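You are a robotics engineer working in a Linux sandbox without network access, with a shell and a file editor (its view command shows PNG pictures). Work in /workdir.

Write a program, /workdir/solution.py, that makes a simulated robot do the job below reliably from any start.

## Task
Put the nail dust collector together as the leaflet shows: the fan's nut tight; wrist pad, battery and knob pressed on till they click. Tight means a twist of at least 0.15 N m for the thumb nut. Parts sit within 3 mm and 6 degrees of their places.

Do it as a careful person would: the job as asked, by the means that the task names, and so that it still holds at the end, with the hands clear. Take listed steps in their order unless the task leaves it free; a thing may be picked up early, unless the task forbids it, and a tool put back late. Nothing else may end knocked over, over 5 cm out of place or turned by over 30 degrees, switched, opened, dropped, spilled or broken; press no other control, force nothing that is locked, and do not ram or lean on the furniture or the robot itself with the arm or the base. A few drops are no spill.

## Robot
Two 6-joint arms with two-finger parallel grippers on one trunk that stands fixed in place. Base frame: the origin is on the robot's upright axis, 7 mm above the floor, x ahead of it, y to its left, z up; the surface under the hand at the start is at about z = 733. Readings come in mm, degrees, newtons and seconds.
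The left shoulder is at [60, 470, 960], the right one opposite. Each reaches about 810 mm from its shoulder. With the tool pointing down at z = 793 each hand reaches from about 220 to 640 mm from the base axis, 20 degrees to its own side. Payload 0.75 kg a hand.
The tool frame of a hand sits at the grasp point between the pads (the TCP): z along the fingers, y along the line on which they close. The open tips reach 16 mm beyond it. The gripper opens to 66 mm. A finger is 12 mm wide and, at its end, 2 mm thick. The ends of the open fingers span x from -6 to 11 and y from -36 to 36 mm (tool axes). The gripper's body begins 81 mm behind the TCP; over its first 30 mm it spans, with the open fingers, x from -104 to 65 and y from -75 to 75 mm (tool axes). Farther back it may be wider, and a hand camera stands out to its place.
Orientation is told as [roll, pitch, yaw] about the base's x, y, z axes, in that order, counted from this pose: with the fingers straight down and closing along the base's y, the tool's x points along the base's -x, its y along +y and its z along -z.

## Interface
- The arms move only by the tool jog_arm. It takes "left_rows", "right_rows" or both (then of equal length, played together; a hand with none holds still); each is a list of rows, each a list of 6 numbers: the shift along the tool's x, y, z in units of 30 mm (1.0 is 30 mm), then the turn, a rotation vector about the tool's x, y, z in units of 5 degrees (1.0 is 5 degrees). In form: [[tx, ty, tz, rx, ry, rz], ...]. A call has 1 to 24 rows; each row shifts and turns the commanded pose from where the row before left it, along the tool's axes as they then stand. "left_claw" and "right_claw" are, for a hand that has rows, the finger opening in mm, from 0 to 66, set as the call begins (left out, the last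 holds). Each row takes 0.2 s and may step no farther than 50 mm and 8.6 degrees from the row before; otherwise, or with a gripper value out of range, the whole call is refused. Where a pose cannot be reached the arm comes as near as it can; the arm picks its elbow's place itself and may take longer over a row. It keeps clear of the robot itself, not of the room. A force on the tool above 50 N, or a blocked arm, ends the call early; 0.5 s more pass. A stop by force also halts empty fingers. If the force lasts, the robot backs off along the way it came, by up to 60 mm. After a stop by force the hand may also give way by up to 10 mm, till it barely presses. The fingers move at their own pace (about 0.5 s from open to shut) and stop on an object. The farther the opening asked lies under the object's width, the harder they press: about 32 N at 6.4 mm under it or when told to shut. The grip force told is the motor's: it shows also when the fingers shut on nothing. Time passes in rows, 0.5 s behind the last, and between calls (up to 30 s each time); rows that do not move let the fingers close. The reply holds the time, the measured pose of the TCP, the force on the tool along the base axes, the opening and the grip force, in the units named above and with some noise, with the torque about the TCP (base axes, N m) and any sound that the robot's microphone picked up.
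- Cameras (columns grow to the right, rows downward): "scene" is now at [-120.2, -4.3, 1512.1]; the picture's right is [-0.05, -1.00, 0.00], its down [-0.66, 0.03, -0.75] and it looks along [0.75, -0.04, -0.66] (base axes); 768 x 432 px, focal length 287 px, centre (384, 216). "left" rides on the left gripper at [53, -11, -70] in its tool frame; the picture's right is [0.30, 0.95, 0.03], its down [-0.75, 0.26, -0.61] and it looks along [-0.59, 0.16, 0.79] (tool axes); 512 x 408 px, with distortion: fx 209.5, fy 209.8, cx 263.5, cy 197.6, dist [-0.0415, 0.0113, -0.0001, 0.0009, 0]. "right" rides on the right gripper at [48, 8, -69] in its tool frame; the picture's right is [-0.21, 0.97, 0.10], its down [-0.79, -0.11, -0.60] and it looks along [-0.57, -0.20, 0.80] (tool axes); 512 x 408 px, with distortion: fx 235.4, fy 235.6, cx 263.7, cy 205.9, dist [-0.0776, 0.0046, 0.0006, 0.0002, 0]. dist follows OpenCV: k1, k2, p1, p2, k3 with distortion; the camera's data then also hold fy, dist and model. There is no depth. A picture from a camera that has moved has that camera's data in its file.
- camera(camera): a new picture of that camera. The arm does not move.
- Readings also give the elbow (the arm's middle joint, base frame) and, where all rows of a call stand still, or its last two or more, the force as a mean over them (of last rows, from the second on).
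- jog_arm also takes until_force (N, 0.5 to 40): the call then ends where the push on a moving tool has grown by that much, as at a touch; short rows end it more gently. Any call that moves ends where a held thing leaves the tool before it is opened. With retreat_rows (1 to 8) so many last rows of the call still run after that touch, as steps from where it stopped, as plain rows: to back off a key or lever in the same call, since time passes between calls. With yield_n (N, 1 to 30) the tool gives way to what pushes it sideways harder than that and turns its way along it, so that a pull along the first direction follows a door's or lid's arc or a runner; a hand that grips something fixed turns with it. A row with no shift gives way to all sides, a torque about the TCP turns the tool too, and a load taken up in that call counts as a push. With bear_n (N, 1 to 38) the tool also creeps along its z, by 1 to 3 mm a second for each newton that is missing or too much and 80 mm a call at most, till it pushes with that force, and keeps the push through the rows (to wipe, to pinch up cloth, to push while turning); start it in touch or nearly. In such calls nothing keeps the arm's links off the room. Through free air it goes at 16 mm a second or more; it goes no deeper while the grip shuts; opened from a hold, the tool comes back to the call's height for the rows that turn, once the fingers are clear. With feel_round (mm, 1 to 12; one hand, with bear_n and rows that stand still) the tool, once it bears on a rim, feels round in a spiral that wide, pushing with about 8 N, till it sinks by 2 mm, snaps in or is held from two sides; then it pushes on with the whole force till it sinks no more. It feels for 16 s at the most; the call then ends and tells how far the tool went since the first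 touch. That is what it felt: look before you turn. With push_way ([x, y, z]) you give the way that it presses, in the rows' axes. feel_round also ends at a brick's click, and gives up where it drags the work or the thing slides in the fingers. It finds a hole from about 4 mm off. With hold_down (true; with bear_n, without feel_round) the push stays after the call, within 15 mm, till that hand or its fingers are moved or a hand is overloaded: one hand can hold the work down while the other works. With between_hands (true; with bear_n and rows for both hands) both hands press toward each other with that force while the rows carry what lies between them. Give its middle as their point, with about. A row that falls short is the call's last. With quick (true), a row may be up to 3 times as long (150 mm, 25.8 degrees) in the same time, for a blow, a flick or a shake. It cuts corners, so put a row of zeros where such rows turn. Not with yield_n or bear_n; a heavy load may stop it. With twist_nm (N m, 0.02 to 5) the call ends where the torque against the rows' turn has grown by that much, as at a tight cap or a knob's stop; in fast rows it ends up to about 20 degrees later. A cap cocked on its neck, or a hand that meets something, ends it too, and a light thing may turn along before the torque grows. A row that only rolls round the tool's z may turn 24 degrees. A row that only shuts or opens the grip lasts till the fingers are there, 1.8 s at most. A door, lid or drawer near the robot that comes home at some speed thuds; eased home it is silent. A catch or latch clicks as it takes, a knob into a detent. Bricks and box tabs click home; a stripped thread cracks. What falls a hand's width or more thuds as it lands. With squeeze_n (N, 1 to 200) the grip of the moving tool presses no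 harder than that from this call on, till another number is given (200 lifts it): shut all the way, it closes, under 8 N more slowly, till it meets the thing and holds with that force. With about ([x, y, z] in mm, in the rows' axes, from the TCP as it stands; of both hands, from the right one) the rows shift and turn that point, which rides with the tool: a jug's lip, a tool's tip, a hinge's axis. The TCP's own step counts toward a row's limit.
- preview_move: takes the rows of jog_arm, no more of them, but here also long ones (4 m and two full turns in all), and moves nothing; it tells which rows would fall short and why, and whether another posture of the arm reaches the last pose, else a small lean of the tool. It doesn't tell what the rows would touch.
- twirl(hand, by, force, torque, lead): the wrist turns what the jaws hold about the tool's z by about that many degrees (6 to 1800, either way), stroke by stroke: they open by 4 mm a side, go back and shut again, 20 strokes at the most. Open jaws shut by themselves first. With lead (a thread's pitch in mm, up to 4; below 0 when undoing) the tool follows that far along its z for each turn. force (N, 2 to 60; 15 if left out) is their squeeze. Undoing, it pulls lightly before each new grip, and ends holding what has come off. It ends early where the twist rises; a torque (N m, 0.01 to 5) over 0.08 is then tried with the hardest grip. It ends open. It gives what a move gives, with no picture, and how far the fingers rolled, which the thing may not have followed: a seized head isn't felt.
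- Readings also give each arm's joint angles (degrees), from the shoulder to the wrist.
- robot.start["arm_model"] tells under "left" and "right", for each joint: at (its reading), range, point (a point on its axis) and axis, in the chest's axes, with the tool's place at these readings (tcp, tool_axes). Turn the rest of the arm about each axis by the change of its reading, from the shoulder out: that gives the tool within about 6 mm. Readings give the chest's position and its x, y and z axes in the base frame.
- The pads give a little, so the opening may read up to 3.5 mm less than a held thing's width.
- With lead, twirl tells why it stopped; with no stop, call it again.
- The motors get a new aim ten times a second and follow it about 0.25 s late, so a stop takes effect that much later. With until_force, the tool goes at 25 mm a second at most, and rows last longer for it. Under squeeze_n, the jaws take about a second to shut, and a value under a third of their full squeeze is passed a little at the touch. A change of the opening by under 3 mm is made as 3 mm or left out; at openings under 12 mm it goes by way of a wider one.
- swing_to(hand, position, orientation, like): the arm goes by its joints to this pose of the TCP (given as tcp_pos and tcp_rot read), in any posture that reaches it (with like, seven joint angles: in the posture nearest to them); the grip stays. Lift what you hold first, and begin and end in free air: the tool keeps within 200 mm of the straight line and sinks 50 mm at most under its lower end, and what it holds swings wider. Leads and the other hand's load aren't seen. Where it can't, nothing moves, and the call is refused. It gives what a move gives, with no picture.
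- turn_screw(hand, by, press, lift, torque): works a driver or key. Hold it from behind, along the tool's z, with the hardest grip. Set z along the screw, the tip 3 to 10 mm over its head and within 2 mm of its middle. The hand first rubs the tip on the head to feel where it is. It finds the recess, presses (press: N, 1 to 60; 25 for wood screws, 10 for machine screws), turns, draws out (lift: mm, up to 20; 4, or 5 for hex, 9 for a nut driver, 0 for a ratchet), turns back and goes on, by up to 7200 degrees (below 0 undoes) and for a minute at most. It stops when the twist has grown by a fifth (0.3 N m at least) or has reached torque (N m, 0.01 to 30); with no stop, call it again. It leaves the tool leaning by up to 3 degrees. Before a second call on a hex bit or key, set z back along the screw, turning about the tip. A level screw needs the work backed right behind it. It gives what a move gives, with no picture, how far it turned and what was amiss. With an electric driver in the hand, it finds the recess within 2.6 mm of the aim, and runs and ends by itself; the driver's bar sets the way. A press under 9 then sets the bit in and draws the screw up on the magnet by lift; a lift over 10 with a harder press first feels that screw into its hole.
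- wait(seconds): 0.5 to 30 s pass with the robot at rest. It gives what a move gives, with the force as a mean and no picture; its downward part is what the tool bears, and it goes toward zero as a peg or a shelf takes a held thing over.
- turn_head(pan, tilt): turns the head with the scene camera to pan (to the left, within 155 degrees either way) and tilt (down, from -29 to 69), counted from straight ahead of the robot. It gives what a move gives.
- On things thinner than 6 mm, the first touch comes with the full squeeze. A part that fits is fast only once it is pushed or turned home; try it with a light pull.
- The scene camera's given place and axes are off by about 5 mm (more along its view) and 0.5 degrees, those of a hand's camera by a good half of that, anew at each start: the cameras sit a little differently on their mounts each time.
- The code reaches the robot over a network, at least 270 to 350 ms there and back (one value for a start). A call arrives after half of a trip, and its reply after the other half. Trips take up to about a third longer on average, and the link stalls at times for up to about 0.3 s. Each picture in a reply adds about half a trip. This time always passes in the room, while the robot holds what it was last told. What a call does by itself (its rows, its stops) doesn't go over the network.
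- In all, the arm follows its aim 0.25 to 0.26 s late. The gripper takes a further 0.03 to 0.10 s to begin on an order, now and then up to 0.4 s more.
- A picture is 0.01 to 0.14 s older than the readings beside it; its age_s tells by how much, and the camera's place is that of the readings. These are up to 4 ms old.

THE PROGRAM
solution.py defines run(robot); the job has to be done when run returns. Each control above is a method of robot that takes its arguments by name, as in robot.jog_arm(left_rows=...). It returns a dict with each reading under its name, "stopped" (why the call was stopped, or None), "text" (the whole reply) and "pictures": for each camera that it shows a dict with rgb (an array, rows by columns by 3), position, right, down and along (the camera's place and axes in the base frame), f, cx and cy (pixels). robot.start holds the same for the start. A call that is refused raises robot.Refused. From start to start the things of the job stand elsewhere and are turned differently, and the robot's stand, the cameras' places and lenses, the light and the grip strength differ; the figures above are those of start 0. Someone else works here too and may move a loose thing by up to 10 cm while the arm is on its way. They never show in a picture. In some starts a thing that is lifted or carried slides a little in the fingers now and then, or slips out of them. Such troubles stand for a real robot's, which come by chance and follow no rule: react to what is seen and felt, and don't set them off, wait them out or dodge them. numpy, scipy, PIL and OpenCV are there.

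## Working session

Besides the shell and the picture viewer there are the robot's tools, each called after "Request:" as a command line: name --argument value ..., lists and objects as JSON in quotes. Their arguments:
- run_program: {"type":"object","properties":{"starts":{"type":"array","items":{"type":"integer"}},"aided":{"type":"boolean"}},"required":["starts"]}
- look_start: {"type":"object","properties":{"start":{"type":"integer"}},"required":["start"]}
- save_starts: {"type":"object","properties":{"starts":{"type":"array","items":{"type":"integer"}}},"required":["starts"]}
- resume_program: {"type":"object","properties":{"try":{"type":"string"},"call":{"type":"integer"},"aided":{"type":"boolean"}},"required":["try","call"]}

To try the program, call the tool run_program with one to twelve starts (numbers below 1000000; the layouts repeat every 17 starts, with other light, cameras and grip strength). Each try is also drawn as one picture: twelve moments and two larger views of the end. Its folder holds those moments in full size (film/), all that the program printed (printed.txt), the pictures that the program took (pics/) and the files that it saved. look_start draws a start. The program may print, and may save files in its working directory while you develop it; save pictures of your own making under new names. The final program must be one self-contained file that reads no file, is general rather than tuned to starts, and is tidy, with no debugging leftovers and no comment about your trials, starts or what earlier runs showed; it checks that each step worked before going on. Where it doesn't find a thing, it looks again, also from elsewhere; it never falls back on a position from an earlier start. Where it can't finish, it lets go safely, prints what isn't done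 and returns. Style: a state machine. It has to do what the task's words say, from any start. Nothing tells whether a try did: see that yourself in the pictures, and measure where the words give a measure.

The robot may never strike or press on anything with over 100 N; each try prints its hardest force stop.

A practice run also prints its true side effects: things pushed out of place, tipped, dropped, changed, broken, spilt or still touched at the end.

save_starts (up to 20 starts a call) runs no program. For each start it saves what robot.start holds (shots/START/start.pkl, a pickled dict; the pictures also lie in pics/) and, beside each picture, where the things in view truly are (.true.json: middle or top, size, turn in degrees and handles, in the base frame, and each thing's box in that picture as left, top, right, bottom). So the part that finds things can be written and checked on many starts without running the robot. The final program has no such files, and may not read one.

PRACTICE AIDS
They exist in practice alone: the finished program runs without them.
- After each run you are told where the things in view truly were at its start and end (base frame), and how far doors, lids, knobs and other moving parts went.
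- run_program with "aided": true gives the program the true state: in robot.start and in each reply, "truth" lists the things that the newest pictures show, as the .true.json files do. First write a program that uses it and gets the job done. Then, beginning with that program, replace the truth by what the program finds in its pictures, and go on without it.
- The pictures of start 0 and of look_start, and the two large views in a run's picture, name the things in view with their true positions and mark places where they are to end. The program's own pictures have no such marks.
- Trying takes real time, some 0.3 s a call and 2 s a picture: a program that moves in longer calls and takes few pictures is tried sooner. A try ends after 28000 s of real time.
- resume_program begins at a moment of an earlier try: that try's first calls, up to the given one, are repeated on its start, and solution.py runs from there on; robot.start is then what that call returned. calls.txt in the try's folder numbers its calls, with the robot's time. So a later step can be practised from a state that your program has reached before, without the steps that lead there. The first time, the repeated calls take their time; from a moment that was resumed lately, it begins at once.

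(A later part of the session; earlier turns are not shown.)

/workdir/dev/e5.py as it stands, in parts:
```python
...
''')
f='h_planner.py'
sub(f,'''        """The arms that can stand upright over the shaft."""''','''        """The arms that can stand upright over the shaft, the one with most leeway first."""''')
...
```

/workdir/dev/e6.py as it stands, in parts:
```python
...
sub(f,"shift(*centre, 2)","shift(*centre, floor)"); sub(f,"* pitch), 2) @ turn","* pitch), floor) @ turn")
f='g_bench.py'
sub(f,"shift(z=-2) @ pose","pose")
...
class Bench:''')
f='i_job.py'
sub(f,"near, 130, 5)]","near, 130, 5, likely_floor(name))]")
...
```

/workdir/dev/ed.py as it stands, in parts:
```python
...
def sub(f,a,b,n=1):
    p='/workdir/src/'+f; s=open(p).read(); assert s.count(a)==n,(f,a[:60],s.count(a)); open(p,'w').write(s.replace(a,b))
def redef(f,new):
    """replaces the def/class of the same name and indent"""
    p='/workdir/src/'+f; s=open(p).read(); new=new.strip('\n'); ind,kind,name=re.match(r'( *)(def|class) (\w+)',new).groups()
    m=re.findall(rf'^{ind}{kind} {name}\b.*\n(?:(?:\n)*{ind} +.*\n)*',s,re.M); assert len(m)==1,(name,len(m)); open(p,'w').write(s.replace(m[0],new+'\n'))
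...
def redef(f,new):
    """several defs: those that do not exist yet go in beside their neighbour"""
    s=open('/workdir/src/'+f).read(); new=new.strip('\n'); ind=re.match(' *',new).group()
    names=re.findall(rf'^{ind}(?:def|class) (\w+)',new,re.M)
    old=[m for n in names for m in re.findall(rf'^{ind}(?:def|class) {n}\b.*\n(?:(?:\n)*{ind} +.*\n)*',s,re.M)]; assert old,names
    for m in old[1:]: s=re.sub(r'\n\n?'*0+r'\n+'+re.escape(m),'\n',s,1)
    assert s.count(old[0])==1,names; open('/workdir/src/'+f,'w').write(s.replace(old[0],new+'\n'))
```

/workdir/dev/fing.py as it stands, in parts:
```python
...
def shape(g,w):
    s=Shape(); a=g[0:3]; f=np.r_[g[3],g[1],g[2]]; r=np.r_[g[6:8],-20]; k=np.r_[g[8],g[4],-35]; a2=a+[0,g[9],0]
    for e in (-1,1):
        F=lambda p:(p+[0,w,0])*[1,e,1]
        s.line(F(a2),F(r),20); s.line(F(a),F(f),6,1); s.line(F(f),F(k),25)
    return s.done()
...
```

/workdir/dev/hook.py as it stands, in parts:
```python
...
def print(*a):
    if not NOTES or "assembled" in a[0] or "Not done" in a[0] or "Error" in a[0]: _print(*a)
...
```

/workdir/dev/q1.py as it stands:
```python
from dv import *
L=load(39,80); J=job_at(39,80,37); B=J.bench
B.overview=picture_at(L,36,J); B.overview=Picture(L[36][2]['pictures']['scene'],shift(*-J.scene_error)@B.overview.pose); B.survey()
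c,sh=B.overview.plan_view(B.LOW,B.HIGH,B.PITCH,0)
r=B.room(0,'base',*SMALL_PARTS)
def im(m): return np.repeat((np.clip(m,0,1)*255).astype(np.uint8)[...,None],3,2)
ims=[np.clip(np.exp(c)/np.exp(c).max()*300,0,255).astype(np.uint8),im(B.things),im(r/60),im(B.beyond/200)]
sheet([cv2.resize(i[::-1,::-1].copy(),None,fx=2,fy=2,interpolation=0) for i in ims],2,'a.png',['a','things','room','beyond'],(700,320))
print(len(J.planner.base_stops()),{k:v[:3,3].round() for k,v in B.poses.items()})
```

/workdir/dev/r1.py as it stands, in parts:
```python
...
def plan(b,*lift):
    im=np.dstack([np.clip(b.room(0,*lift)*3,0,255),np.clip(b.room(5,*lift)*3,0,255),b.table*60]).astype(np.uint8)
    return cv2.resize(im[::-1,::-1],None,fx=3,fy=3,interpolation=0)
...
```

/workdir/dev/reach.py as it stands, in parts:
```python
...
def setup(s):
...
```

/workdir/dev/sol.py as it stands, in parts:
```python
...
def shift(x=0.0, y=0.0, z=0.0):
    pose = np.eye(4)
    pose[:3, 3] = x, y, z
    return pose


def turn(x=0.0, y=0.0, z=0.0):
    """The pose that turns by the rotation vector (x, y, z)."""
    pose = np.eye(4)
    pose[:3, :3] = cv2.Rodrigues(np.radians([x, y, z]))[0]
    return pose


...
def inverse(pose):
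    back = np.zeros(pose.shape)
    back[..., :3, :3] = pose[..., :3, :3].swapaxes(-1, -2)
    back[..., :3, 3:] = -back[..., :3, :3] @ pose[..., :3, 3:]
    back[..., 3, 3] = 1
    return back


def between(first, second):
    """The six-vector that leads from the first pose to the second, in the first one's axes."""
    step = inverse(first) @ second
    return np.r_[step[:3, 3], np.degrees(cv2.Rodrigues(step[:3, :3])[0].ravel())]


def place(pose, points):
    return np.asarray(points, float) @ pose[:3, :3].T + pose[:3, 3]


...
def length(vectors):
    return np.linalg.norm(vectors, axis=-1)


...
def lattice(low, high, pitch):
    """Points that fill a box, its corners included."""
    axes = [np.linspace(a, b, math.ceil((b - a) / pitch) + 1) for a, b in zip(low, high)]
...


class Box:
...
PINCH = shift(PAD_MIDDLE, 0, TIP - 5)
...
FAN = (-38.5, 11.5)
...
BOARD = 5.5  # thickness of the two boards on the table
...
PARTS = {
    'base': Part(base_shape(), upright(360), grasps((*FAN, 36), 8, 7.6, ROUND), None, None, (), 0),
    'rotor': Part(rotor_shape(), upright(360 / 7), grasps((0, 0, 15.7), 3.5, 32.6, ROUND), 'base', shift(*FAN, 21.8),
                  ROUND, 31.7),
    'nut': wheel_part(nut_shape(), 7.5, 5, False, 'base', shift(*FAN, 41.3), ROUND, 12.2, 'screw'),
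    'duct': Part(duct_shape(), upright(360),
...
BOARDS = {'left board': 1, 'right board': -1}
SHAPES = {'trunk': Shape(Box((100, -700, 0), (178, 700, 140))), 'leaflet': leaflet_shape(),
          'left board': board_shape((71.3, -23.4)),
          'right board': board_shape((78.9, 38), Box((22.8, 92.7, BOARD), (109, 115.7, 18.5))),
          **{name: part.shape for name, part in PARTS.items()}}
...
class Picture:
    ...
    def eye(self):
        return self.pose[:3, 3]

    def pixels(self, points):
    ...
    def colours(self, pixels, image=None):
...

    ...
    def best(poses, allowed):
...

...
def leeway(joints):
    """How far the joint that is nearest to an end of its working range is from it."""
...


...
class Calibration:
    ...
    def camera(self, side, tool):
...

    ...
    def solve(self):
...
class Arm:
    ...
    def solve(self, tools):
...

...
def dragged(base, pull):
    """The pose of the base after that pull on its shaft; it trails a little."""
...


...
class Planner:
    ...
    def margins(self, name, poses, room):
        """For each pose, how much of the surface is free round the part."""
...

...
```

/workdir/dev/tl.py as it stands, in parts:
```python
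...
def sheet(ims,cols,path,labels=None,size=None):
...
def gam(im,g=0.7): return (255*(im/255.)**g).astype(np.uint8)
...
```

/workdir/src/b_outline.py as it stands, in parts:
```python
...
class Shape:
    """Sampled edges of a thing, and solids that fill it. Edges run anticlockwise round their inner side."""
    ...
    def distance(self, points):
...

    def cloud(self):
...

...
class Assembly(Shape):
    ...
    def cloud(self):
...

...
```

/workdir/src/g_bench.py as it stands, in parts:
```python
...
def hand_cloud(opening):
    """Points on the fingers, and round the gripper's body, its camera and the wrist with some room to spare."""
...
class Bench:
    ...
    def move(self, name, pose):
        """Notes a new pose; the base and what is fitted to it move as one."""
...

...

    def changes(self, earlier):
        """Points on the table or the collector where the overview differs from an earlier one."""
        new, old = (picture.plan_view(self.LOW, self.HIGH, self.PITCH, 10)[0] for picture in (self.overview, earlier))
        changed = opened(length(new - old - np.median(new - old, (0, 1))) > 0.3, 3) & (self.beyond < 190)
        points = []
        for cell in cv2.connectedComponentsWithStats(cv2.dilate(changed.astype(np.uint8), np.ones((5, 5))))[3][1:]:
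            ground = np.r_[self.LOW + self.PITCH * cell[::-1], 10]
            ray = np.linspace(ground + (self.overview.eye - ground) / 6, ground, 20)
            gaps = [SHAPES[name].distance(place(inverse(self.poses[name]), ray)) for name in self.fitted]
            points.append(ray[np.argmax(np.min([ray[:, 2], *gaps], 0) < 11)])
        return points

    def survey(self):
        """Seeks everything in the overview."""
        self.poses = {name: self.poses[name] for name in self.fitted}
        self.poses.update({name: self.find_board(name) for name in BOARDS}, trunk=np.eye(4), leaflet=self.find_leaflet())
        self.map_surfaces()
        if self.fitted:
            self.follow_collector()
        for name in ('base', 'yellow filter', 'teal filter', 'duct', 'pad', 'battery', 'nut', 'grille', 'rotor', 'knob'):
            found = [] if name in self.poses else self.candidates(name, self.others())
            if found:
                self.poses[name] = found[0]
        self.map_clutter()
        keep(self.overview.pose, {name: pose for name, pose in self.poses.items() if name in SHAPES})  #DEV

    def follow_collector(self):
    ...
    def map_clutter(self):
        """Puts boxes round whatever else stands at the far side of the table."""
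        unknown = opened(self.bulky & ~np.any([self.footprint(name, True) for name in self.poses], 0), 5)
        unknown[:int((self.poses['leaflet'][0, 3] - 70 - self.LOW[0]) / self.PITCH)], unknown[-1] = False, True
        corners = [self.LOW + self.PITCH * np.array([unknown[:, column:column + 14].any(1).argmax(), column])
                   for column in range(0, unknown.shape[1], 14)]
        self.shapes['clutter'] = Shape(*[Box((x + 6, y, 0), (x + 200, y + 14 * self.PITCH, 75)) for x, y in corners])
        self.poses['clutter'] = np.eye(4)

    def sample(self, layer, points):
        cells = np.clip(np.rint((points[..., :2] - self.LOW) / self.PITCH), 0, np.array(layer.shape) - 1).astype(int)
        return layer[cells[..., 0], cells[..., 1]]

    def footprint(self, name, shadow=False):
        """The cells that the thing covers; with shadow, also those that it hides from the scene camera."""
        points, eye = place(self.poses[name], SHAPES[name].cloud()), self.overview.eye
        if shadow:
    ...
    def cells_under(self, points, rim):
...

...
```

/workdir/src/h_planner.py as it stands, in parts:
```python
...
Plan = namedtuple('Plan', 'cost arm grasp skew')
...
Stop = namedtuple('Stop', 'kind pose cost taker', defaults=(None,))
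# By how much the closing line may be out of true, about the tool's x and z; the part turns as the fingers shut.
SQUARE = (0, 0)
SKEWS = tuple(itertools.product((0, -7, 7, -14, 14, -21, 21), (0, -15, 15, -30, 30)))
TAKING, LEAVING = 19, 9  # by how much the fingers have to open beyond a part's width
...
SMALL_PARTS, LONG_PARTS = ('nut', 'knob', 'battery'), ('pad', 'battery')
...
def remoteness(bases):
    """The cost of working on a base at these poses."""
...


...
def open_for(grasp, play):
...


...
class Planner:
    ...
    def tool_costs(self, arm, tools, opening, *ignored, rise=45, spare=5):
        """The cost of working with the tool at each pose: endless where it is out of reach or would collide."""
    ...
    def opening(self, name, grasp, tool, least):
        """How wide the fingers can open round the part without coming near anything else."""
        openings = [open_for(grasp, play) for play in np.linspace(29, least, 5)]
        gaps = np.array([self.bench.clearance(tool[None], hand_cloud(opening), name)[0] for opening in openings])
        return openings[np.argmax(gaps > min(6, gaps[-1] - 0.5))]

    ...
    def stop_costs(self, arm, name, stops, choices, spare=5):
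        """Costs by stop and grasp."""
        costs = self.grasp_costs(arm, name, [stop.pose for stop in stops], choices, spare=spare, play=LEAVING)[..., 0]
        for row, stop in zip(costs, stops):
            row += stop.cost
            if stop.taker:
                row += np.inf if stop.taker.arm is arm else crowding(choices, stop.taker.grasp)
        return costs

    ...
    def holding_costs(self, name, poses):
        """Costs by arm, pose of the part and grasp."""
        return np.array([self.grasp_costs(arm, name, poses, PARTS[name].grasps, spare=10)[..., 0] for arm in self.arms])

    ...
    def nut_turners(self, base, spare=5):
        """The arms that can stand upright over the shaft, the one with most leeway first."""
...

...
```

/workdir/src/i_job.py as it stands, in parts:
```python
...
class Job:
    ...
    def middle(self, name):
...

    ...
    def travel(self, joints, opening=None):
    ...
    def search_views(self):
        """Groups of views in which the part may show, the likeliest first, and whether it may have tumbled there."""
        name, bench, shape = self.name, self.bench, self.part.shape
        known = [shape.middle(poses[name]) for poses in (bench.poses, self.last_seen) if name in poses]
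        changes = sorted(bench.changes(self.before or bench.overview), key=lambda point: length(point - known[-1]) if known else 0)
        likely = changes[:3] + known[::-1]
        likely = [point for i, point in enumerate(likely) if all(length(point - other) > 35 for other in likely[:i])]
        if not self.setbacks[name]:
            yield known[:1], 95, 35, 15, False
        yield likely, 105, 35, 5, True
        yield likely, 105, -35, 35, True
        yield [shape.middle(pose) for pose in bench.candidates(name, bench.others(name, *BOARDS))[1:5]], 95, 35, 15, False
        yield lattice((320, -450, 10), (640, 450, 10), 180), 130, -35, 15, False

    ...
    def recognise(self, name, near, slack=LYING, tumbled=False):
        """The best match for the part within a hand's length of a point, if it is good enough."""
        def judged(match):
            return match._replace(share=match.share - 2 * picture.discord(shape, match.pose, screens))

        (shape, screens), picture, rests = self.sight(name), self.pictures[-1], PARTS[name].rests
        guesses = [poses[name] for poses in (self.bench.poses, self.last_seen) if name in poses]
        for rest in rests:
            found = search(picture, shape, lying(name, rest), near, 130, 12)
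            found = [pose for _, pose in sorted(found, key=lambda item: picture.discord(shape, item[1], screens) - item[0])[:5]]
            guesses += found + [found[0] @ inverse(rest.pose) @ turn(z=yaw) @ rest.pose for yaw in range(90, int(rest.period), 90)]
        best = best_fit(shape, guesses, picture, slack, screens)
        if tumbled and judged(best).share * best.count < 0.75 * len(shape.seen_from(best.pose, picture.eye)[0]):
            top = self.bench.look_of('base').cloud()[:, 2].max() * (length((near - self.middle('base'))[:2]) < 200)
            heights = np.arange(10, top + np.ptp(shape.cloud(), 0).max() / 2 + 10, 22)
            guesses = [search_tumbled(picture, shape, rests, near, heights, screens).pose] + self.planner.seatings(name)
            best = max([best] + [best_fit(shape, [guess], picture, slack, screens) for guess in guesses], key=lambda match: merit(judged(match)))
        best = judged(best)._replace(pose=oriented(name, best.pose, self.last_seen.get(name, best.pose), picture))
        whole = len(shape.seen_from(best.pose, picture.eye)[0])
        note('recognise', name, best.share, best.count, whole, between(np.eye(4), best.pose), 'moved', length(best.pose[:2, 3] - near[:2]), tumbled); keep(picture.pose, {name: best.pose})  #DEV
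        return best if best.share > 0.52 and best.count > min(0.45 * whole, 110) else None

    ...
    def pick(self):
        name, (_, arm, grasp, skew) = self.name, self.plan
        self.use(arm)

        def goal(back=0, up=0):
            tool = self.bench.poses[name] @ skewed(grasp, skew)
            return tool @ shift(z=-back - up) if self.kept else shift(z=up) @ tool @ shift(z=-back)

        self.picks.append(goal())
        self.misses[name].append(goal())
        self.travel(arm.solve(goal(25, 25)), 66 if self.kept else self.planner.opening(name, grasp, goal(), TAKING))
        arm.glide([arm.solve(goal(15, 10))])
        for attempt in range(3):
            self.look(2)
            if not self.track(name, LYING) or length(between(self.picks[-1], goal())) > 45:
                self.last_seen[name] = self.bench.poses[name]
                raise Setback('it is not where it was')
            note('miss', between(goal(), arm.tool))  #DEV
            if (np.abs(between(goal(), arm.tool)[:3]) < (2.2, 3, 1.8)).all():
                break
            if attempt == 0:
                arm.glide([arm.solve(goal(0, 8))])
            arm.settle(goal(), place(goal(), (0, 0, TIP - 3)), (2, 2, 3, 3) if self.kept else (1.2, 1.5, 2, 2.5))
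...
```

View /workdir/pics/a.png

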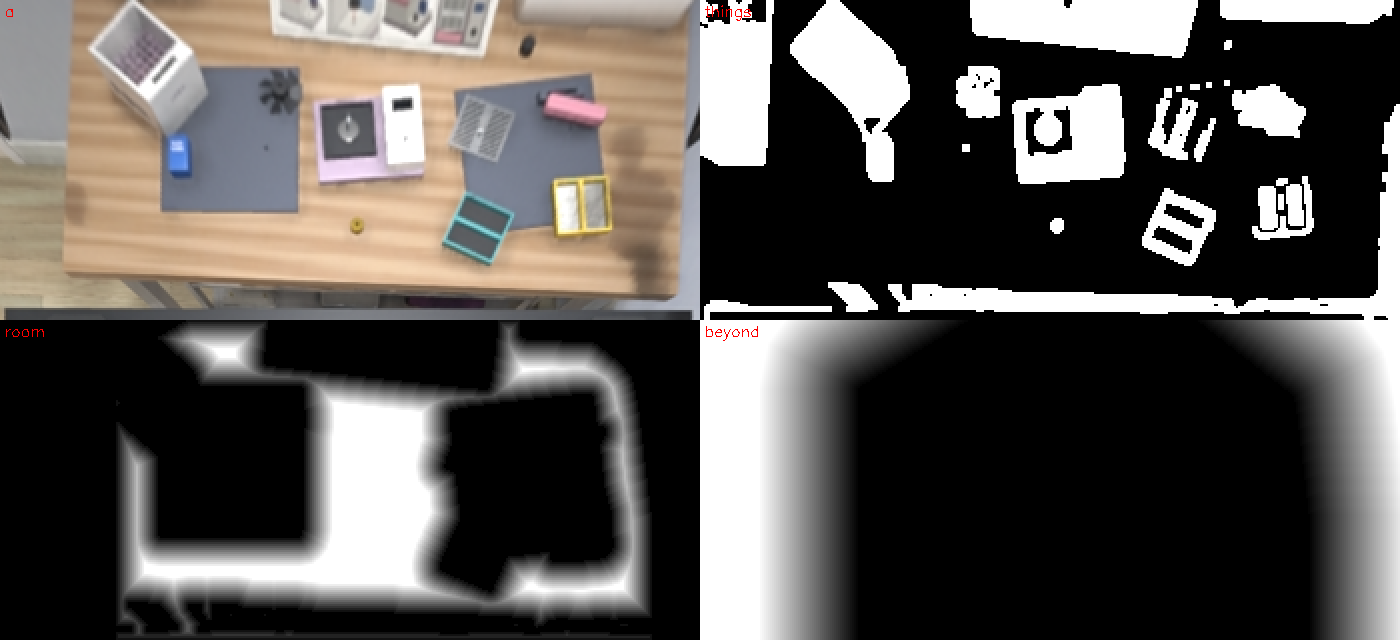

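```bash
cd /workdir/dev; cat >> q1.py <<'E'
P=J.planner; start=B.poses['base']
pulls = lattice((300, -180, 0), (520, 180, 0), 10) - start[:3, 3] * (1, 1, 0)
poses=np.array([dragged(start,p) for p in pulls]); m=P.margins('base',poses,r)
def lee(base):
    tools = base @ shift(*FAN, 62) @ np.array([turn(z=yaw) @ turn(y=180) for yaw in (0, 120, 240)])
    return max(leeway(arm.solve(tools)).max() for arm in J.arms)
for l,i in sorted([(lee(poses[i]),i) for i in np.flatnonzero(m>0)])[::-1][:8]: print(round(l,1),m[i],between(np.eye(4),poses[i]),place(poses[i],(*FAN,0)))
for d in range(520,620,10): print(d,round(lee(shift(60+d*.6,470-d*.8)@shift(*-np.array(FAN))),1),end='; ')
E
python q1.py | tail -9; grep -n -A6 "^def leeway" ../src/*.py; grep -n "JOINT_RANGE =" ../src/*.py; grep -h dragged /workdir/runs/03[5-9]*/notes.txt | sed -E "s/ +/ /g; s/'name.*'centre'//; s/'size.*'yaw'//; s/'tilt.*//" | cut -c1-170 | head -30
```

```text
15.5 4.0 [373.15 -30.51   0.02   0.05   0.03 -66.17] [368.12   9.35   0.05]
14.9 8.0 [372.87 -50.55   0.02   0.05   0.03 -66.58] [368.12 -10.65   0.05]
14.1 4.0 [391.36 -60.7    0.02   0.05   0.03 -68.75] [388.12 -20.65   0.05]
13.5 8.0 [382.19 -50.62   0.02   0.05   0.03 -67.56] [378.12 -10.65   0.05]
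13.4 8.0 [373.01 -40.53   0.02   0.05   0.03 -66.38] [368.12  -0.65   0.05]
12.5 4.0 [400.67 -60.75   0.02   0.05   0.03 -69.73] [398.12 -20.65   0.05]
11.9 8.7876 [391.5  -50.69   0.02   0.05   0.03 -68.55] [388.12 -10.65   0.05]
11.9 8.7876 [382.33 -40.61   0.02   0.05   0.03 -67.36] [378.12  -0.65   0.05]
520 22.7; 530 20.8; 540 18.7; 550 16.5; 560 14.1; 570 11.4; 580 8.4; 590 4.8; 600 5.4; 610 6.4; ../src/e_calibration.py:45:def leeway(joints):
../src/e_calibration.py-46-    """How far the joint that is nearest to an end of its working range is from it."""
../src/e_calibration.py-47-    return np.minimum(joints - JOINT_RANGE[0], JOINT_RANGE[1] - joints).min(-1)
../src/e_calibration.py-48-
../src/e_calibration.py-49-
../src/e_calibration.py-50-def read_pose(position, angles):
../src/e_calibration.py-51-    pose = shift(*position)
../src/e_calibration.py:7:JOINT_RANGE = np.array([[-150, -95, 24, -120, 14, -172], [150, 66, 165, 120, 121, 172]])
75 dragged [484.7 -40.3 0.3 -0. -0.1 -86.6] [359.3 -31.1 -0. -0. -0. -73.2] [ 6.4 4.3 -3.8] {: [365.0, -34.0, 763.0], : -63.0, 
51 dragged [ 491. -124.5 -0.1 0.2 0. -80.4] [ 360. -100. 0. 0. 0. -66.] [ 4.9 4.2 -3.5] {: [357.0, -102.0, 763.0], : -74.0, 
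75 dragged [421.3 -3.3 0.5 0.1 0. 179.5] [340.7 -8. 0. 0. -0. 176.5] [ 3.9 5.1 -2.9] {: [337.0, -15.0, 769.0], : 177.0, 
53 dragged [ 532.9 32.6 0.2 -0. -0.1 -167.2] [ 340.7 -24.7 -0. 0. 0.1 -174.9] [ 5.1 -1.9 -5.1] {: [342.0, -31.0, 760.0], : -163.0, 
46 dragged [424.5 30.9 0.3 0.3 -0.4 106.7] [355.2 9.7 0. -0. 0.1 99.2] [ 6.8 2. -1.9] {: [373.0, 5.0, 766.0], : 82.0, 
50 dragged [453.2 -78.5 0.3 0.1 -0.1 -78.7] [ 357.1 -100. 0. -0. 0.1 -68.6] [ 4.2 3.7 -3. ] {: [370.0, -96.0, 769.0], : -59.0, 
55 dragged [ 457.3 -108.4 0.2 -0. 0.3 -177.3] [ 359.5 -52.3 -0. -0. 0. -173.8] [ 7.3 2. -4. ] {: [374.0, -61.0, 762.0], : -173.0, 
```

```bash
cd /workdir/dev; cat ov.py | head -30; cat reach.py | head -40; cat all.sh
```

```text
from dv import *
import sys,time
def maps(b,*lift):
    G=np.stack(np.meshgrid(np.arange(200,840,4.),np.arange(-700,700,4.),[0],indexing='ij'),-1)[:,:,0]
    im=gam(b.overview.colours(b.overview.pixels(G)).clip(0,255),.8); m=np.zeros_like(im); m[:]=(200,160,90); m[b.things]=(255,255,255); m[b.specks]=(255,0,255)
    m[b.room(0,*lift)>0]=(120,220,120); m[b.room(BOARD,*lift)>0]=(90,160,200)
    m[b.shapes['clutter'].distance(G.reshape(-1,3)+(0,0,5)).reshape(G.shape[:2])<0]//=2
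    for n in PARTS:
        if n in b.poses: m[cv2.morphologyEx(b.footprint(n).astype(np.uint8),cv2.MORPH_GRADIENT,np.ones((2,2)))>0]=(255,0,0)
    return np.vstack([im[::-1,::-1],m[::-1,::-1]])
def with_overview(r,s,i,st=None,L=None):
    L=L or load(r,s); job=job_at(r,s,i,st); k=max(k for k in range(min(i+1,len(L))) if L[k][0]=='camera' and L[k][1]['camera']=='scene')
    job.bench.__dict__={**Bench().__dict__,**job.bench.__dict__}; b=job.bench
    if r<=32: b.fixed=[n for n in b.fitted if n!='rotor' and n not in job.to_do] or ['base']
    b.overview=picture_at(L,k,job); b.overview.pose=shift(*-getattr(job,'scene_error',np.zeros(2)))@b.overview.pose; return job,L,k
if __name__=='__main__':
    r=int(sys.argv[1]); ims=[]; lab=[]
    for s in map(int,sys.argv[2:]):
        L=load(r,s); K=[k for k in range(len(L)) if L[k][0]=='camera' and L[k][1]['camera']=='scene'][1:]; out=[]
        for n,k in enumerate(K[::3]):
            job,_,_=with_overview(r,s,k,L=L); b=job.bench; t=time.time(); b.survey(); T=truths(L,k)
            e={n:length(SHAPES[n].middle(b.poses[n])[:2]-job.calibration.to_work(shift(*T[n]['centre']))[:2,3]) if n in b.poses else 999 for n in T}
            out.append(f"{k}:"+','.join(f'{n[:4]}{v:.0f}' for n,v in e.items() if v>30))
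            if n==0: ims.append(maps(b,'base')); lab.append(s)
        print(s,' '.join(out),round(time.time()-t,1),flush=True)
    sheet(ims,4,'a.png',lab,(440,400))
from dv import *
import json,sys,time,os
def things(s):
    out={}
    for f in sorted(glob.glob(f'/workdir/shots/{s}/pics/*.true.json')):
        t=json.load(open(f)); t=t.get('things',t) if isinstance(t,dict) else t
        for x in t:
            for k in KEY:
                if k in x['name'].split() and 'board' not in x['name'] and 'towel' not in x['name']: out[KEY[k]]=x
    return out
def cached(s):
    f=f'/workdir/dev/lay{s}.pkl'
    if not os.path.exists(f):
        D=[d for d in sorted(glob.glob('/workdir/runs/*')) if int(d.split('start')[1])%17==s and int(d.split('/')[-1][:3]) in(4,9,17,18,24,32) and os.path.exists(d+'/log.pkl')]; T=things(s)
        if D:
            L=pickle.load(open(D[-1]+'/log.pkl','rb')); o=[x[2] for x in L if x[0]=='camera' and x[1]['camera']=='scene'][0]; st=L[0][2]
            T.update({KEY[k]:x for x in o['truth'] for k in KEY if k in x['name'].split() and 'board' not in x['name'] and 'towel' not in x['name']})
        else: o=st=pickle.load(open(f'/workdir/shots/{s}/start.pkl','rb'))
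        pickle.dump((st,o['pictures']['scene'],T),open(f,'wb'))
    return pickle.load(open(f,'rb'))
def setup(s):
    r=Dummy(); r.start,shot,T=cached(s); job=Job(r); c=job.calibration; b=job.bench
    v=np.zeros(38); v[0]=(T['base']['foot_top_z'][0]-735)/12; v[1]=(T['base']['size'][0]/208-1)/.03; c.adopt(v)
    b.overview=Picture(shot,c.to_work(shot_pose(shot))); b.survey(); err=[]
    for n,t in T.items():
        rest=PARTS[n].rests[1 if n=='pad' and t['tilt']>45 and len(PARTS[n].rests)>1 else 0].pose
        cl=place(rest,SHAPES[n].cloud()); mid=(cl.max(0)+cl.min(0))/2
        P=c.to_work(shift(*t['centre']))@turn(z=t['yaw'])@shift(*-mid)@rest
        if n not in b.poses or length(SHAPES[n].middle(P)-SHAPES[n].middle(b.poses[n]))>30: err.append(n)
        b.poses[n]=P
    b.fitted.append('base'); job.err=err; del b.poses['clutter']; b.map_clutter(); job.to_do.pop()
    for a in job.arms: a.joints=a.aim=a.home
    return job
def play(job):
    out=[]; b=job.bench
    for _ in range(20):
        if not job.to_do: break
        job.stops=None; job.name=job.to_do[0]
        try:
            if 'nut' in job.to_do and job.planner.base_too_far(): job.make_room()
export OMP_NUM_THREADS=1; (python $1 0 1 2 3 4 5 6 7 8 > o1 2>&1 & python $1 9 10 11 12 13 14 15 16 > o2 2>&1; wait); cat o1 o2
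```

```bash
cd /workdir/dev; cat > q2.py <<'E'
from dv import *
import reach
ims=[]
for s in range(17):
    job=reach.setup(s); b=job.bench
    G=np.stack(np.meshgrid(np.arange(200,900,5.),np.arange(-850,850,5.),[0],indexing='ij'),-1)[:,:,0]
    im=gam(b.overview.colours(b.overview.pixels(G)).clip(0,255),.8); im[:,50]=im[:,-50]=(255,0,0)
    ims.append(im[::-1,::-1].copy())
sheet(ims,4,'a.png',list(range(17)),(340,140))
E
tail -22 reach.py; python q2.py
```

```text
def play(job):
    out=[]; b=job.bench
    for _ in range(20):
        if not job.to_do: break
        job.stops=None; job.name=job.to_do[0]
        try:
            if 'nut' in job.to_do and job.planner.base_too_far(): job.make_room()
            job.prepare(); p=job.plan; job.arm,job.held=p.arm,p.grasp; n=job.name
            for k in range(4):
                t0=arccos(-(b.poses[n]@leaning(p.grasp,p.lean))[2,2]); st=job.best_stop(job.stops); pose=st.pose
                out.append(f"{n[:4]}{dict(seat='',table='*',air='^')[st.kind]}:{p.arm.side[0]}{p.cost:.0f}"+(f"/{t0:.0f}>{arccos(-(pose@p.grasp.pose)[2,2]):.0f}" if t0>25 or n=='battery' or st.kind=='air' else '')+(f"L{p.lean}" if abs(p.lean)>7 else '')+(f"w{p.grasp.width}" if p.grasp.width in(4,34) else ''))
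                b.move(n,pose)
                if st.kind!='air': break
                p=st.taker; job.arm,job.held=p.arm,p.grasp
            if st.kind=='seat':
                b.fitted.append(n); job.to_do.remove(n)
        except Setback as e:
            out.append(f'{job.name}:FAIL'); n=job.to_do.pop(0); b.move(n,job.planner.seats(n)[0]); b.fitted.append(n)
    return ' '.join(out)
if __name__=='__main__':
    for s in map(int,sys.argv[1:]):
        t=time.time(); job=setup(s); r=play(job); print(s,job.err,between(np.eye(4),job.bench.poses['base'])[[0,1,5]].round(),r,round(time.time()-t),flush=True)
```

View /workdir/pics/a.png

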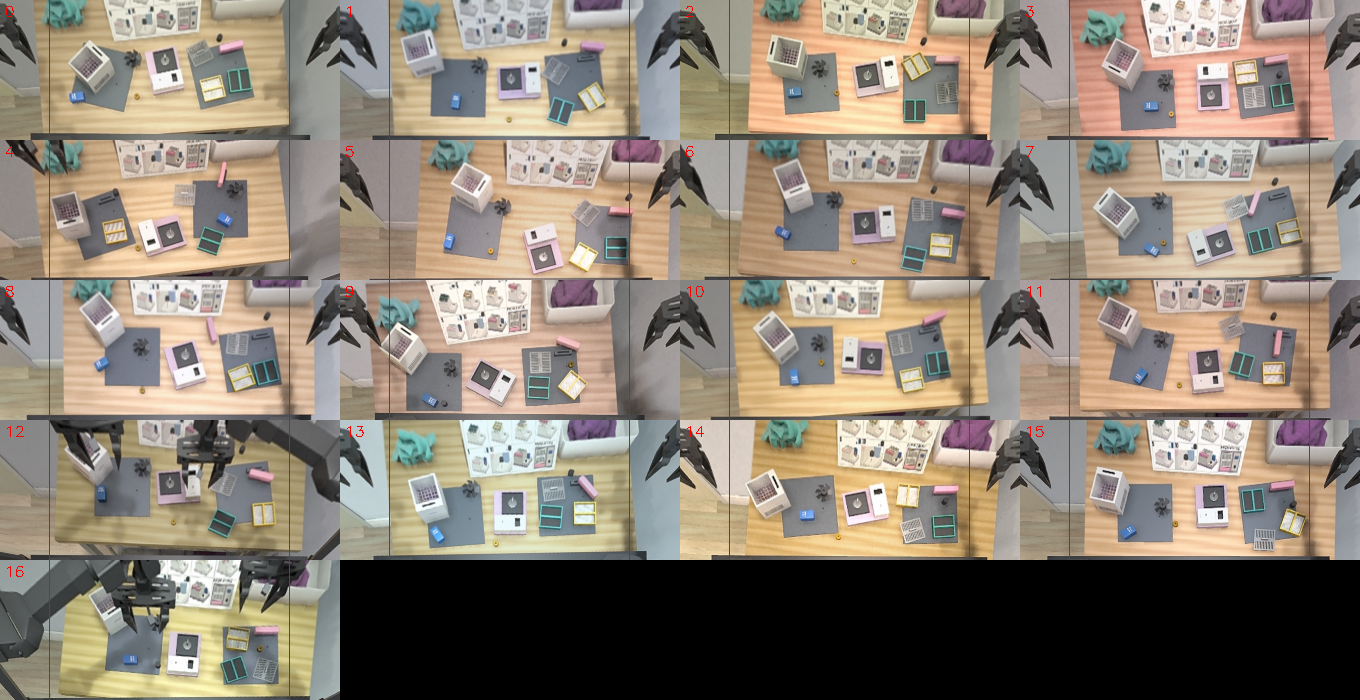

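```bash
cd /workdir; sed -n '/^Match/,$p' src/d_vision.py; grep -n "cloud" src/b_outline.py
```

```text
63:    def cloud(self):
64:        return np.vstack([solid.cloud() for solid in self.solids])
67:        cloud = self.cloud()
68:        return place(pose, (cloud.min(0) + cloud.max(0)) / 2)
99:    def cloud(self):
100:        return np.vstack([place(at, shape.cloud()) for shape, at in self.pieces])
```

```bash
cd /workdir; grep -n "Match =" src/*.py; sed -n '/^def fit/,$p' src/d_vision.py
```

```text
def fit(shape, pose, pictures, slack, reaches=(8, 6, 4, 3, 2, 2), screens=(), pivot=None):
    """Moves the pose till the shape's edges lie on those in the pictures.

    slack tells how far it may be off along and about the axes of the pivot."""
    pivot = shift(*pose[:3, 3]) if pivot is None else pivot
    stiffness = np.diag(2.0 / np.square(slack))
    local, step = inverse(pivot) @ pose, np.zeros(6)
    for reach in reaches:
        found = [picture.edges(shape, pose, reach, screens) for picture in pictures]
        points, slopes, offsets, clarity = (np.concatenate(column) for column in zip(*found))
        if len(points) < 10:
            return Fit(pose, 0.0, 0, np.zeros((6, 6)))
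        levers = points - place(pivot, step[:3])
        jacobian = np.c_[slopes @ pivot[:3, :3], np.radians(np.cross(levers, slopes)) @ pivot[:3, :3]]
        for power in (1, 2, 2):
            weights = clarity / (1 + (offsets / (0.25 * reach + 0.2)) ** 2) ** power
            information = jacobian.T @ (jacobian * weights[:, None])
            change = np.linalg.solve(information + stiffness, jacobian.T @ (weights * offsets) - stiffness @ step)
            step, offsets = step + change, offsets - jacobian @ change
        pose = pivot @ nudge(step) @ local
    matched = (np.abs(offsets) < np.maximum(0.8, shape.PLAY * length(slopes))) & (clarity > 0.1)
    spacing = np.concatenate([picture.spacing(edges[0]) for picture, edges in zip(pictures, found)])
    return Fit(pose, float(np.average(matched, weights=spacing)), len(points), information)


def tilt_of(pose):
    """How far the pose's most upright axis is from the vertical."""
    return arccos(np.abs(pose[2, :3]).max())


def flattened(shape, pose):
    """The pose turned about the shape's middle till it has no tilt."""
    axis, middle = pose[:3, np.abs(pose[2, :3]).argmax()], shift(*shape.middle(pose))
    return middle @ turn(*unit(np.cross(axis, UP * axis[2])) * tilt_of(pose)) @ inverse(middle) @ pose


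def level(slack):
    return np.r_[slack[:3], np.minimum(slack[3:5], 0.15), slack[5]]


def merit(match):
    return match.count * (match.share - 0.35)


def best_fit(shape, guesses, picture, slack, screens=()):
    """The best fit from any of the guesses. The thing is taken to lie flat unless it fits clearly better tilted."""
    def best(poses, allowed):
        return max((fit(shape, pose, [picture], allowed, (10, 8, 6, 4, 3, 2, 2), screens) for pose in poses), key=merit)

    free = best(guesses, slack)
    if tilt_of(free.pose) < 0.5:
        return free
    flat = best([flattened(shape, pose) for pose in [free.pose] + guesses], level(slack))
    return flat if merit(flat) > 0.85 * merit(free) else free


class EdgeMaps:
    """How well the edges of a picture, laid on level planes, agree with each direction and tint."""

    def __init__(self, picture, low, high, pitch):
        self.picture, self.window = picture, (low, high, pitch)
        self.gradients, self.fields, self.maps = {}, {}, {}

    def gradient(self, height):
        if height not in self.gradients:
            colours, shown = self.picture.plan_view(*self.window, height)
            colours = cv2.GaussianBlur(colours, (0, 0), 0.7)
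            shown = cv2.erode(shown.astype(np.uint8), np.ones((3, 3)))[..., None]
            self.gradients[height] = [cv2.Sobel(colours, -1, i, 1 - i, scale=0.25) * shown for i in (0, 1)]
        return self.gradients[height]

    def field(self, height, tint):
        if (height, tint) not in self.fields:
            x, y = self.gradient(height)
            if tint == ANY:
                xx, xy, yy = (x * x).sum(2), (x * y).sum(2), (y * y).sum(2)
                x, y, size = xx - yy, 2 * xy, xx + yy + 0.02
            else:
                x, y = x @ TINTS[tint], y @ TINTS[tint]
                size = np.sqrt(x * x + y * y + 0.01)
            self.fields[height, tint] = x / size, y / size
        return self.fields[height, tint]

    def response(self, height, tint, direction):
        if (height, tint, direction) not in self.maps:
            angle = math.radians(direction) * (2 if tint == ANY else 1)
            x, y = self.field(height, tint)
            self.maps[height, tint, direction] = x * math.cos(angle) + y * math.sin(angle)
        return self.maps[height, tint, direction]


def search(picture, shape, stances, centre, span, count, coarseness=1.0):
    """Likely poses (with scores, best first) of a shape within span of the centre.

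    stances: pairs of a pose over the origin and the angle by which it may be turned about the vertical."""
    size = max(length(place(pose, shape.cloud())[:, :2]).max() for pose, _ in stances)
    far = length(picture.eye - [*centre[:2], 0]) / picture.focal[0]
    pitch = coarseness * max(0.7 * far, min(3.5, 1.0 + size / 50))
    centre, cells = np.array(centre[:2], float), (2 * np.ones(2) * span / pitch).astype(int) + 1
    rim = int((size + 25) / pitch)
    low = centre - (cells // 2 + rim) * pitch
    maps = EdgeMaps(picture, low, low + (cells + 2 * rim + 0.5) * pitch, pitch)
    poses = [turn(z=yaw) @ pose for pose, period in stances
             for yaw in np.linspace(0, period, int(math.radians(period) * size / pitch / 2.2) + 1, endpoint=False)]
    best, best_pose = np.full(cells, -1, np.float32), np.zeros(cells, int)
    for number, pose in enumerate(poses):
        points, tangents, tints = shape.seen_from(shift(*centre) @ pose, picture.eye)
        chosen = np.linspace(0, len(points) - 1, min(len(points), 110)).astype(int)
        points, tangents, tints = points[chosen], tangents[chosen], tints[chosen]
        rays = (points - picture.eye) / (points - picture.eye)[:, 2:]
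        heights = np.rint(points[:, 2:] / 10) * 10
        corners = np.clip(np.rint(((points + rays * (heights - points[:, 2:]))[:, :2] - centre) / pitch) + rim, 0, 2 * rim)
        tangents = tangents - rays * tangents[:, 2:]
        directions = np.rint(np.degrees(np.arctan2(tangents[:, 0], -tangents[:, 1])) / 20) % 18 * 20
        score = np.zeros(cells, np.float32)
        for row, column, *kind in np.c_[corners, heights, tints, directions].astype(int).tolist():
            score += maps.response(*kind)[row:row + cells[0], column:column + cells[1]]
        score /= max(len(points), 30)
        best_pose[score > best] = number
        best = np.maximum(best, score)
    found = []
    for _ in range(count):
        cell = np.unravel_index(best.argmax(), best.shape)
        found.append((float(best[cell]), shift(*(low + (np.array(cell) + rim) * pitch)) @ poses[best_pose[cell]]))
        cv2.circle(best, (int(cell[1]), int(cell[0])), int(max(12, size / 3) / pitch / len(stances)), -1, -1)
    return found


def search_tumbled(picture, shape, rests, point, heights, screens):
    """The best fit of a shape that may lie at any tilt near the point, with its middle at about one of the heights."""
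    def refined(pose):
        match = fit(shape, pose, [picture], (10, 10, 15, 10, 10, 10), (13, 10, 8, 6, 4, 3, 2, 2), screens)
        points = place(match.pose, shape.samples[:, :3])
        gaps = np.min([points[:, 2] + 5] + [screen.distance(place(inverse(at), points)) for screen, at in screens], 0)
        return match._replace(share=match.share - 3 * np.mean(gaps < -2) - 2 * picture.discord(shape, match.pose, screens))

    tilts, matches = np.vstack([np.zeros(3), ring(6) * 20, ring(12) * 40, ring(16) * 62][:4 if len(rests) == 1 else 3]), []
    for rest, height in itertools.product(rests, heights):
        stances = [(shift(z=height) @ turn(*tilt) @ shift(*-shape.middle(rest.pose)) @ rest.pose, rest.period) for tilt in tilts]
        matches += [refined(pose) for _, pose in search(picture, shape, stances, point, 100, 12, 1.7)]
    best = max(matches, key=merit)
    for step in np.random.default_rng(0).normal(0, (3, 3, 6, 6, 6, 5), (40, 6)):
        middle = shift(*shape.middle(best.pose))
        best = max(best, refined(middle @ nudge(step) @ inverse(middle) @ best.pose), key=merit)
    return best
```

```bash
cd /workdir/dev; cat > p.py <<'E'
from ed import *
sub('h_planner.py',"""# By how much the closing line may be out of true, about the tool's x and z; the part turns as the fingers shut.
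SQUARE = (0, 0)
SKEWS = tuple(itertools.product((0, -7, 7, -14, 14, -21, 21), (0, -15, 15, -30, 30)))""","""# By how much the closing line may be out of true, about the tool's x and the vertical; the part turns as the fingers shut.
SQUARE = (0, 0)
SKEWS = tuple(itertools.product((0, -7, 7, -14, 14, -21, 21), (0, -12, 12, -24, 24, -36, 36, -48, 48)))""")
redef('h_planner.py','''
def skewed(grasp, skew, up):
    """The tool's pose in the frame of the part, in which `up` is given too."""
    (lean, twist), pinch = skew, grasp.pose @ PINCH
    return pinch @ turn(*twist * up @ pinch[:3, :3]) @ turn(x=lean) @ shift(z=-abs(lean) * grasp.width / 250) @ inverse(PINCH)


def skew_cost(grasp, skew):
    lean, twist = skew
    return lean ** 2 / 50 + (twist * (grasp.width + 5) / 300) ** 2
''')
redef('h_planner.py','''
    def grasp_costs(self, arm, name, poses, choices, spare=5, play=TAKING):
        """Costs by pose of the part and grasp."""
        costs = np.zeros((len(poses), len(choices)))
        for width in {grasp.width for grasp in choices}:
            group = [i for i, grasp in enumerate(choices) if grasp.width == width]
            tools = np.reshape(poses, (-1, 1, 4, 4)) @ np.array([choices[i].pose for i in group])
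            costs[:, group] = self.tool_costs(arm, tools, open_for(choices[group[0]], play), name, spare=spare)
        return costs

    def best_pick(self, name, stops, failed):
        """The cheapest way to take the part to one of the stops, unlike the tool poses that have failed if need be."""
        pose, choices, plans = self.bench.poses[name], PARTS[name].grasps, [Plan(np.inf, None, None, SQUARE)]
        variants = [grasp._replace(pose=skewed(grasp, skew, pose[2, :3])) for grasp in choices for skew in SKEWS]
        extras = np.array([[grasp.cost + skew_cost(grasp, skew) for skew in SKEWS] for grasp in choices])
        extras += [[sum(3 * (length(between(tool, pose @ grasp.pose)) < 35) for tool in failed)] for grasp in choices]
        for arm in self.arms if stops else ():
            costs = self.grasp_costs(arm, name, [pose], variants).reshape(extras.shape) + extras
            usable = np.flatnonzero(np.isfinite(costs).any(1))
            if len(usable):
                costs[usable] += self.stop_costs(arm, name, stops, [choices[i] for i in usable]).min(0)[:, None]
                grasp, skew = np.unravel_index(costs.argmin(), costs.shape)
                plans.append(Plan(costs.min(), arm, choices[grasp], SKEWS[skew]))
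        return min(plans, key=lambda plan: plan.cost)

    def in_the_way(self, goal):
        """The loose parts that the base would meet on its way to the goal, or that would be hard to take beside it there."""
        def gap(name, base):
            return SHAPES['base'].distance(place(inverse(base) @ self.bench.poses[name], SHAPES[name].cloud())).min()

        start = self.bench.poses['base']
        way = [dragged(start, ((goal - start) @ shift(*FAN))[:3, 3] * share) for share in (0.4, 0.7, 1)]
        return [name for name in self.bench.loose()
                if min(gap(name, base) for base in way) < 2 or name in SMALL_PARTS and gap(name, goal) < 22]

    def base_stops(self):
        """Poses to which the base can be slid and at which a hand can turn the nut, the best first."""
        start, room = self.bench.poses['base'], self.bench.room(0, 'base', *SMALL_PARTS)
        pulls = lattice((300, -180, 0), (520, 180, 0), 10) - start[:3, 3] * (1, 1, 0)
        halfway, poses = (np.array([dragged(start, pull * share) for pull in pulls]) for share in (0.5, 1))
        costs = 30 / (self.margins('base', poses, room) + 3) + 20 / (self.margins('base', halfway, room) + 4)
        costs += remoteness(poses) + length(pulls) / 500
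        possible = np.flatnonzero(self.margins('base', poses, self.bench.room(0, 'base', *self.bench.loose())))
        stops = [Stop('table', poses[i], costs[i] + 3 * len(self.in_the_way(poses[i])) + 4 * (not self.nut_turners(poses[i], 16)))
                 for i in possible if self.nut_turners(poses[i], 11)]
        return sorted(stops, key=lambda stop: stop.cost)[:60]
''')
sub('h_planner.py',"play=LEAVING)[..., 0]","play=LEAVING)")
sub('h_planner.py',"spare=10)[..., 0] for","spare=10) for")
sub('h_planner.py',"np.linspace(29, least, 5)","np.linspace(max(29, least + 6), least, 5)")
sub('i_job.py',"self.bench.poses[name] @ skewed(grasp, skew)","self.bench.poses[name] @ skewed(grasp, skew, self.bench.poses[name][2, :3])")
sub('i_job.py',"""        self.picks.append(goal())
        self.misses[name].append(goal())
        self.travel(arm.solve(goal(25, 25)), 66 if self.kept else self.planner.opening(name, grasp, goal(), TAKING))""",
"""        self.picks.append(self.bench.poses[name] @ grasp.pose)
        self.misses[name].append(goal())
        self.travel(arm.solve(goal(25, 25)), 66 if self.kept else self.planner.opening(name, grasp, goal(), TAKING + abs(skew[1]) / 3))""")
sub('i_job.py',"length(between(self.picks[-1], goal())) > 45","length(between(self.misses[name][-1], goal())) > 45")
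redef('g_bench.py','''
    def loose(self):
        return [name for name in PARTS if name in self.poses and name not in self.fitted]

    def others(self, *names):
        return [(self.shapes[name], pose) for name, pose in self.poses.items() if name not in names]
''')
redef('g_bench.py','''
    def bears(self, name, pose):
        """Whether the part could rest like that: about as low as on a bare table, or else against something."""
        points, tallest = place(pose, SHAPES[name].cloud()), max(place(rest.pose, SHAPES[name].cloud())[:, 2].max() for rest in PARTS[name].rests)
        return points[:, 2].max() < tallest + 35 or any(
            shape.distance(place(inverse(at), points)).min() < 20 for shape, at in self.others(name, 'wall', *BOARDS))

    def surface(self, name):
        """Raises a thing that seems to lie in the table or in a board."""
        floor = BOARD * any(self.sample(self.footprint(board), SHAPES[name].middle(self.poses[name])) for board in BOARDS)
        self.move(name, shift(z=max(floor - 1 - place(self.poses[name], SHAPES[name].cloud())[:, 2].min(), 0)) @ self.poses[name])
''')
sub('g_bench.py','''    def changes(self, earlier):
        """Points on the table or the collector where the overview differs from an earlier one."""''','''    def changes(self, earlier, tools):
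        """Points on the table or the collector where the overview differs from an earlier one, but for the parked hands."""''')
sub('g_bench.py','''(self.beyond < 190)
        points = []''','''(self.beyond < 190)
        for tool in tools:
            changed &= ~self.cells_under(self.shadow(place(tool, hand_cloud(66))), 8)
        points = []''')
redef('g_bench.py','''
    def shadow(self, points):
        """Where on the table the scene camera sees the points."""
        eye = self.overview.eye
        return eye + (points - eye) * (eye[2] / (eye[2] - points[:, 2:]))

    def footprint(self, name, shadow=False):
        """The cells that the thing covers; with shadow, also those that it hides from the scene camera."""
        points = place(self.poses[name], SHAPES[name].cloud())
        return self.cells_under(np.vstack([points, self.shadow(points)]), 6) if shadow else self.cells_under(points, 2)
''')
sub('g_bench.py','''        self.poses['clutter'] = np.eye(4)
''','''        self.poses['clutter'] = np.eye(4)

    def map_wall(self):
        """Puts boxes where the table ends at the wall on the right."""
        edges = self.LOW[1] + self.PITCH * (self.bulky & (self.beyond > 100))[:, :self.bulky.shape[1] // 2].sum(1)
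        near, far = np.median(edges[25:65]) - 15, np.median(edges[65:105]) - 15
        self.shapes['wall'] = Shape(Box((260, near - 60, 0), (460, near, 500)), Box((460, far - 60, 0), (900, far, 500)))
        self.poses['wall'] = np.eye(4)
''')
sub('g_bench.py','''        self.map_clutter()
''','''        self.map_clutter()
        self.map_wall()
''')
sub('i_job.py',"""        changes = sorted(bench.changes(self.before or bench.overview), key=lambda point: length(point - known[-1]) if known else 0)
""","""        changes = bench.changes(self.before or bench.overview, [arm.tool for arm in self.arms])
        changes.sort(key=lambda point: length(point - known[-1]) if known else 0)
""")
sub('i_job.py',"return best if best.share > 0.52 and best.count > min(0.45 * whole, 110) else None","""plausible = name == 'base' or self.bench.bears(name, best.pose)
        return best if plausible and best.share > 0.52 and best.count > min(0.45 * whole, 110) else None""")
E
python p.py && python build.py && sed -i "s/leaning(p.grasp,p.lean)/skewed(p.grasp,p.skew,b.poses[n][2,:3])/; s/(f\"L{p.lean}\" if abs(p.lean)>7 else '')/(f\"S{p.skew[0]},{p.skew[1]}\" if abs(p.skew[0])>7 or abs(p.skew[1])>12 else '')/; s/del b.poses\['clutter'\]; b.map_clutter();/del b.poses['clutter'],b.poses['wall']; b.map_clutter(); b.map_wall();/; s/print(s,job.err,/print(s,job.err,[int(x.high[1]) for x in job.bench.shapes['wall'].solids],/" reach.py; sed -n 58,66p ../src/b_outline.py; timeout 570 bash all.sh reach.py
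```

```text
        return np.any([solid.hides(points, eye) for solid in self.solids], 0)

    def distance(self, points):
        return np.min([solid.distance(points) for solid in self.solids], 0)

    def cloud(self):
        return np.vstack([solid.cloud() for solid in self.solids])

    def middle(self, pose):
0 [] [-607, -595] [ 331.  -15. -175.] base*:l6/30>30 roto:l2 nut:l2 duct:l1 teal:r2 yell:r2 gril:r5/30>30w34 pad:r5 batt*:l11/40>50 batt:l2/0>0 knob*:r13/40>40 knob:r2 48
1 [] [-659, -651] [368. -21. -75.] nut*:l2 base*:l6 roto:l2 nut:l2 duct:l1 teal:r2 yell:r2 gril:r2 pad:r4 batt^:l17/20>85 batt:r13/55>10 knob:r4/30>30 31
2 [] [-715, -715] [ 360. -110.  -66.] base*:r5 roto:l2 nut:l3 duct:l3 teal:r2 yell:r2 gril:r1 pad:r2 batt*:l11/30>60 batt:r2/0>0 knob:r3/30>30 30
3 ['pad'] [-715, -715] [349. -62.  -1.] base*:r2 roto:l2 nut:l3 duct:l2 teal:r2 yell:r2 gril:r1 pad:r2 batt*:l13/40>50 batt:l3/20>20 knob:r2 37
4 [] [-613, -591] [327.   9.  97.] base*:r4 roto:r3 nut:l2 duct:l1 teal:r2 yell:l2 gril:r7/40>40S0,-36 pad^:r21/20>80 pad:l14/50>20 batt*:r13/20>70 batt:r1/10>10 knob:l3 55
5 [] [-715, -715] [ 347. -164.   15.] roto:l5/40>40 nut:r4/30>30 duct:l11/41>40S7,48 teal:r2 yell:r2 gril:r1 pad:r2 batt*:l16/41>50 batt:r1/10>10 knob:r2 29
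6 [] [-715, -715] [ 449. -122.  -86.] roto:l4/40>40 nut:r2 duct:l2/30>30 teal:r2 yell:r2 gril:r2 pad:r3 batt*:l11/40>50 batt:r2/10>10 knob:r2 29
7 [] [-715, -715] [ 365. -103.  108.] roto:l4/30>30 nut:l5/40>40 duct:l4/40>40 teal:r1 yell:r1 gril:r2 pad:r2 batt*:l11/40>50 batt:l2/10>10 knob:r3 31
8 [] [-715, -715] [ 380.  -99. -165.] base*:r6 roto:l4/30>30 nut:l4/30>30 duct:l4/40>40 teal:r2 yell:r2 gril:r2 pad:r3 batt*:l12/30>60 batt:r1/0>0 knob:r3/30>30 31
9 [] [-547, -535] [ 371.   96. -118.] roto:l1 nut:r5/40>40 duct:l1 teal:r4/40>40 yell:r4/30>30 gril:r4/30>30 pad:r5/40>40 batt*:l11/40>50 batt:l2/10>10 knob:l2 33
10 [] [-715, -687] [501. -66.  86.] roto*:l10 roto:r2 nut*:l10 nut:r2 duct:l5/40>40 teal:r2 yell:r2 gril:r2 pad:r7/31>30 batt*:l12/30>60 batt:l2/20>20 knob*:r12 knob:l4/30>30 66
11 [] [-715, -715] [ 438.  -80. -174.] roto:l5/40>40 nut:r3 duct:l5/31>30S-7,-24 teal:r2 yell:r2 gril:r5/30>30w34 pad:r3 batt*:l11/20>70 batt:r1/0>0 knob:r4/30>30 29
12 ['knob'] [-679, -687] [373. -51. -67.] nut*:r2 base*:l15/40>40 roto:l3/30>30 nut:r2 duct:l1 teal:r2 yell:r2 gril:r2 pad:r2 batt^:l17/20>85 batt:r13/64>0 knob:r6/41>40 34
13 ['pad'] [-639, -627] [381. -37. 175.] nut*:l2 base*:r8 roto:l2 nut:l3 duct:l1 teal:r2 yell:r2 gril:r2 pad:r4 batt^:l16/20>85 batt:r13/64>0 knob:r2 38
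14 [] [-715, -715] [ 357. -100.  -69.] base*:r4 roto:l2 nut:r3 duct:l1 teal:r2 yell:r2 gril:r2 pad:r2 batt*:l13/30>60 batt:r2/10>10 knob:r2 33
15 [] [-715, -715] [ 349.  -52. -173.] base*:r4 roto:l2 nut:l3 duct:l1 teal:r2 yell:r2 gril:r2 pad:r3 batt*:l16/30>60 batt:r2/10>10 knob:r2 35
16 [] [-715, -715] [419. -74. 175.] roto:l5/40>40 nut:r2 duct:l3/30>30 teal:r2 yell:r2 gril:r2 pad:r3 batt*:l11/40>50 batt:r1/10>10 knob:l2 31
```

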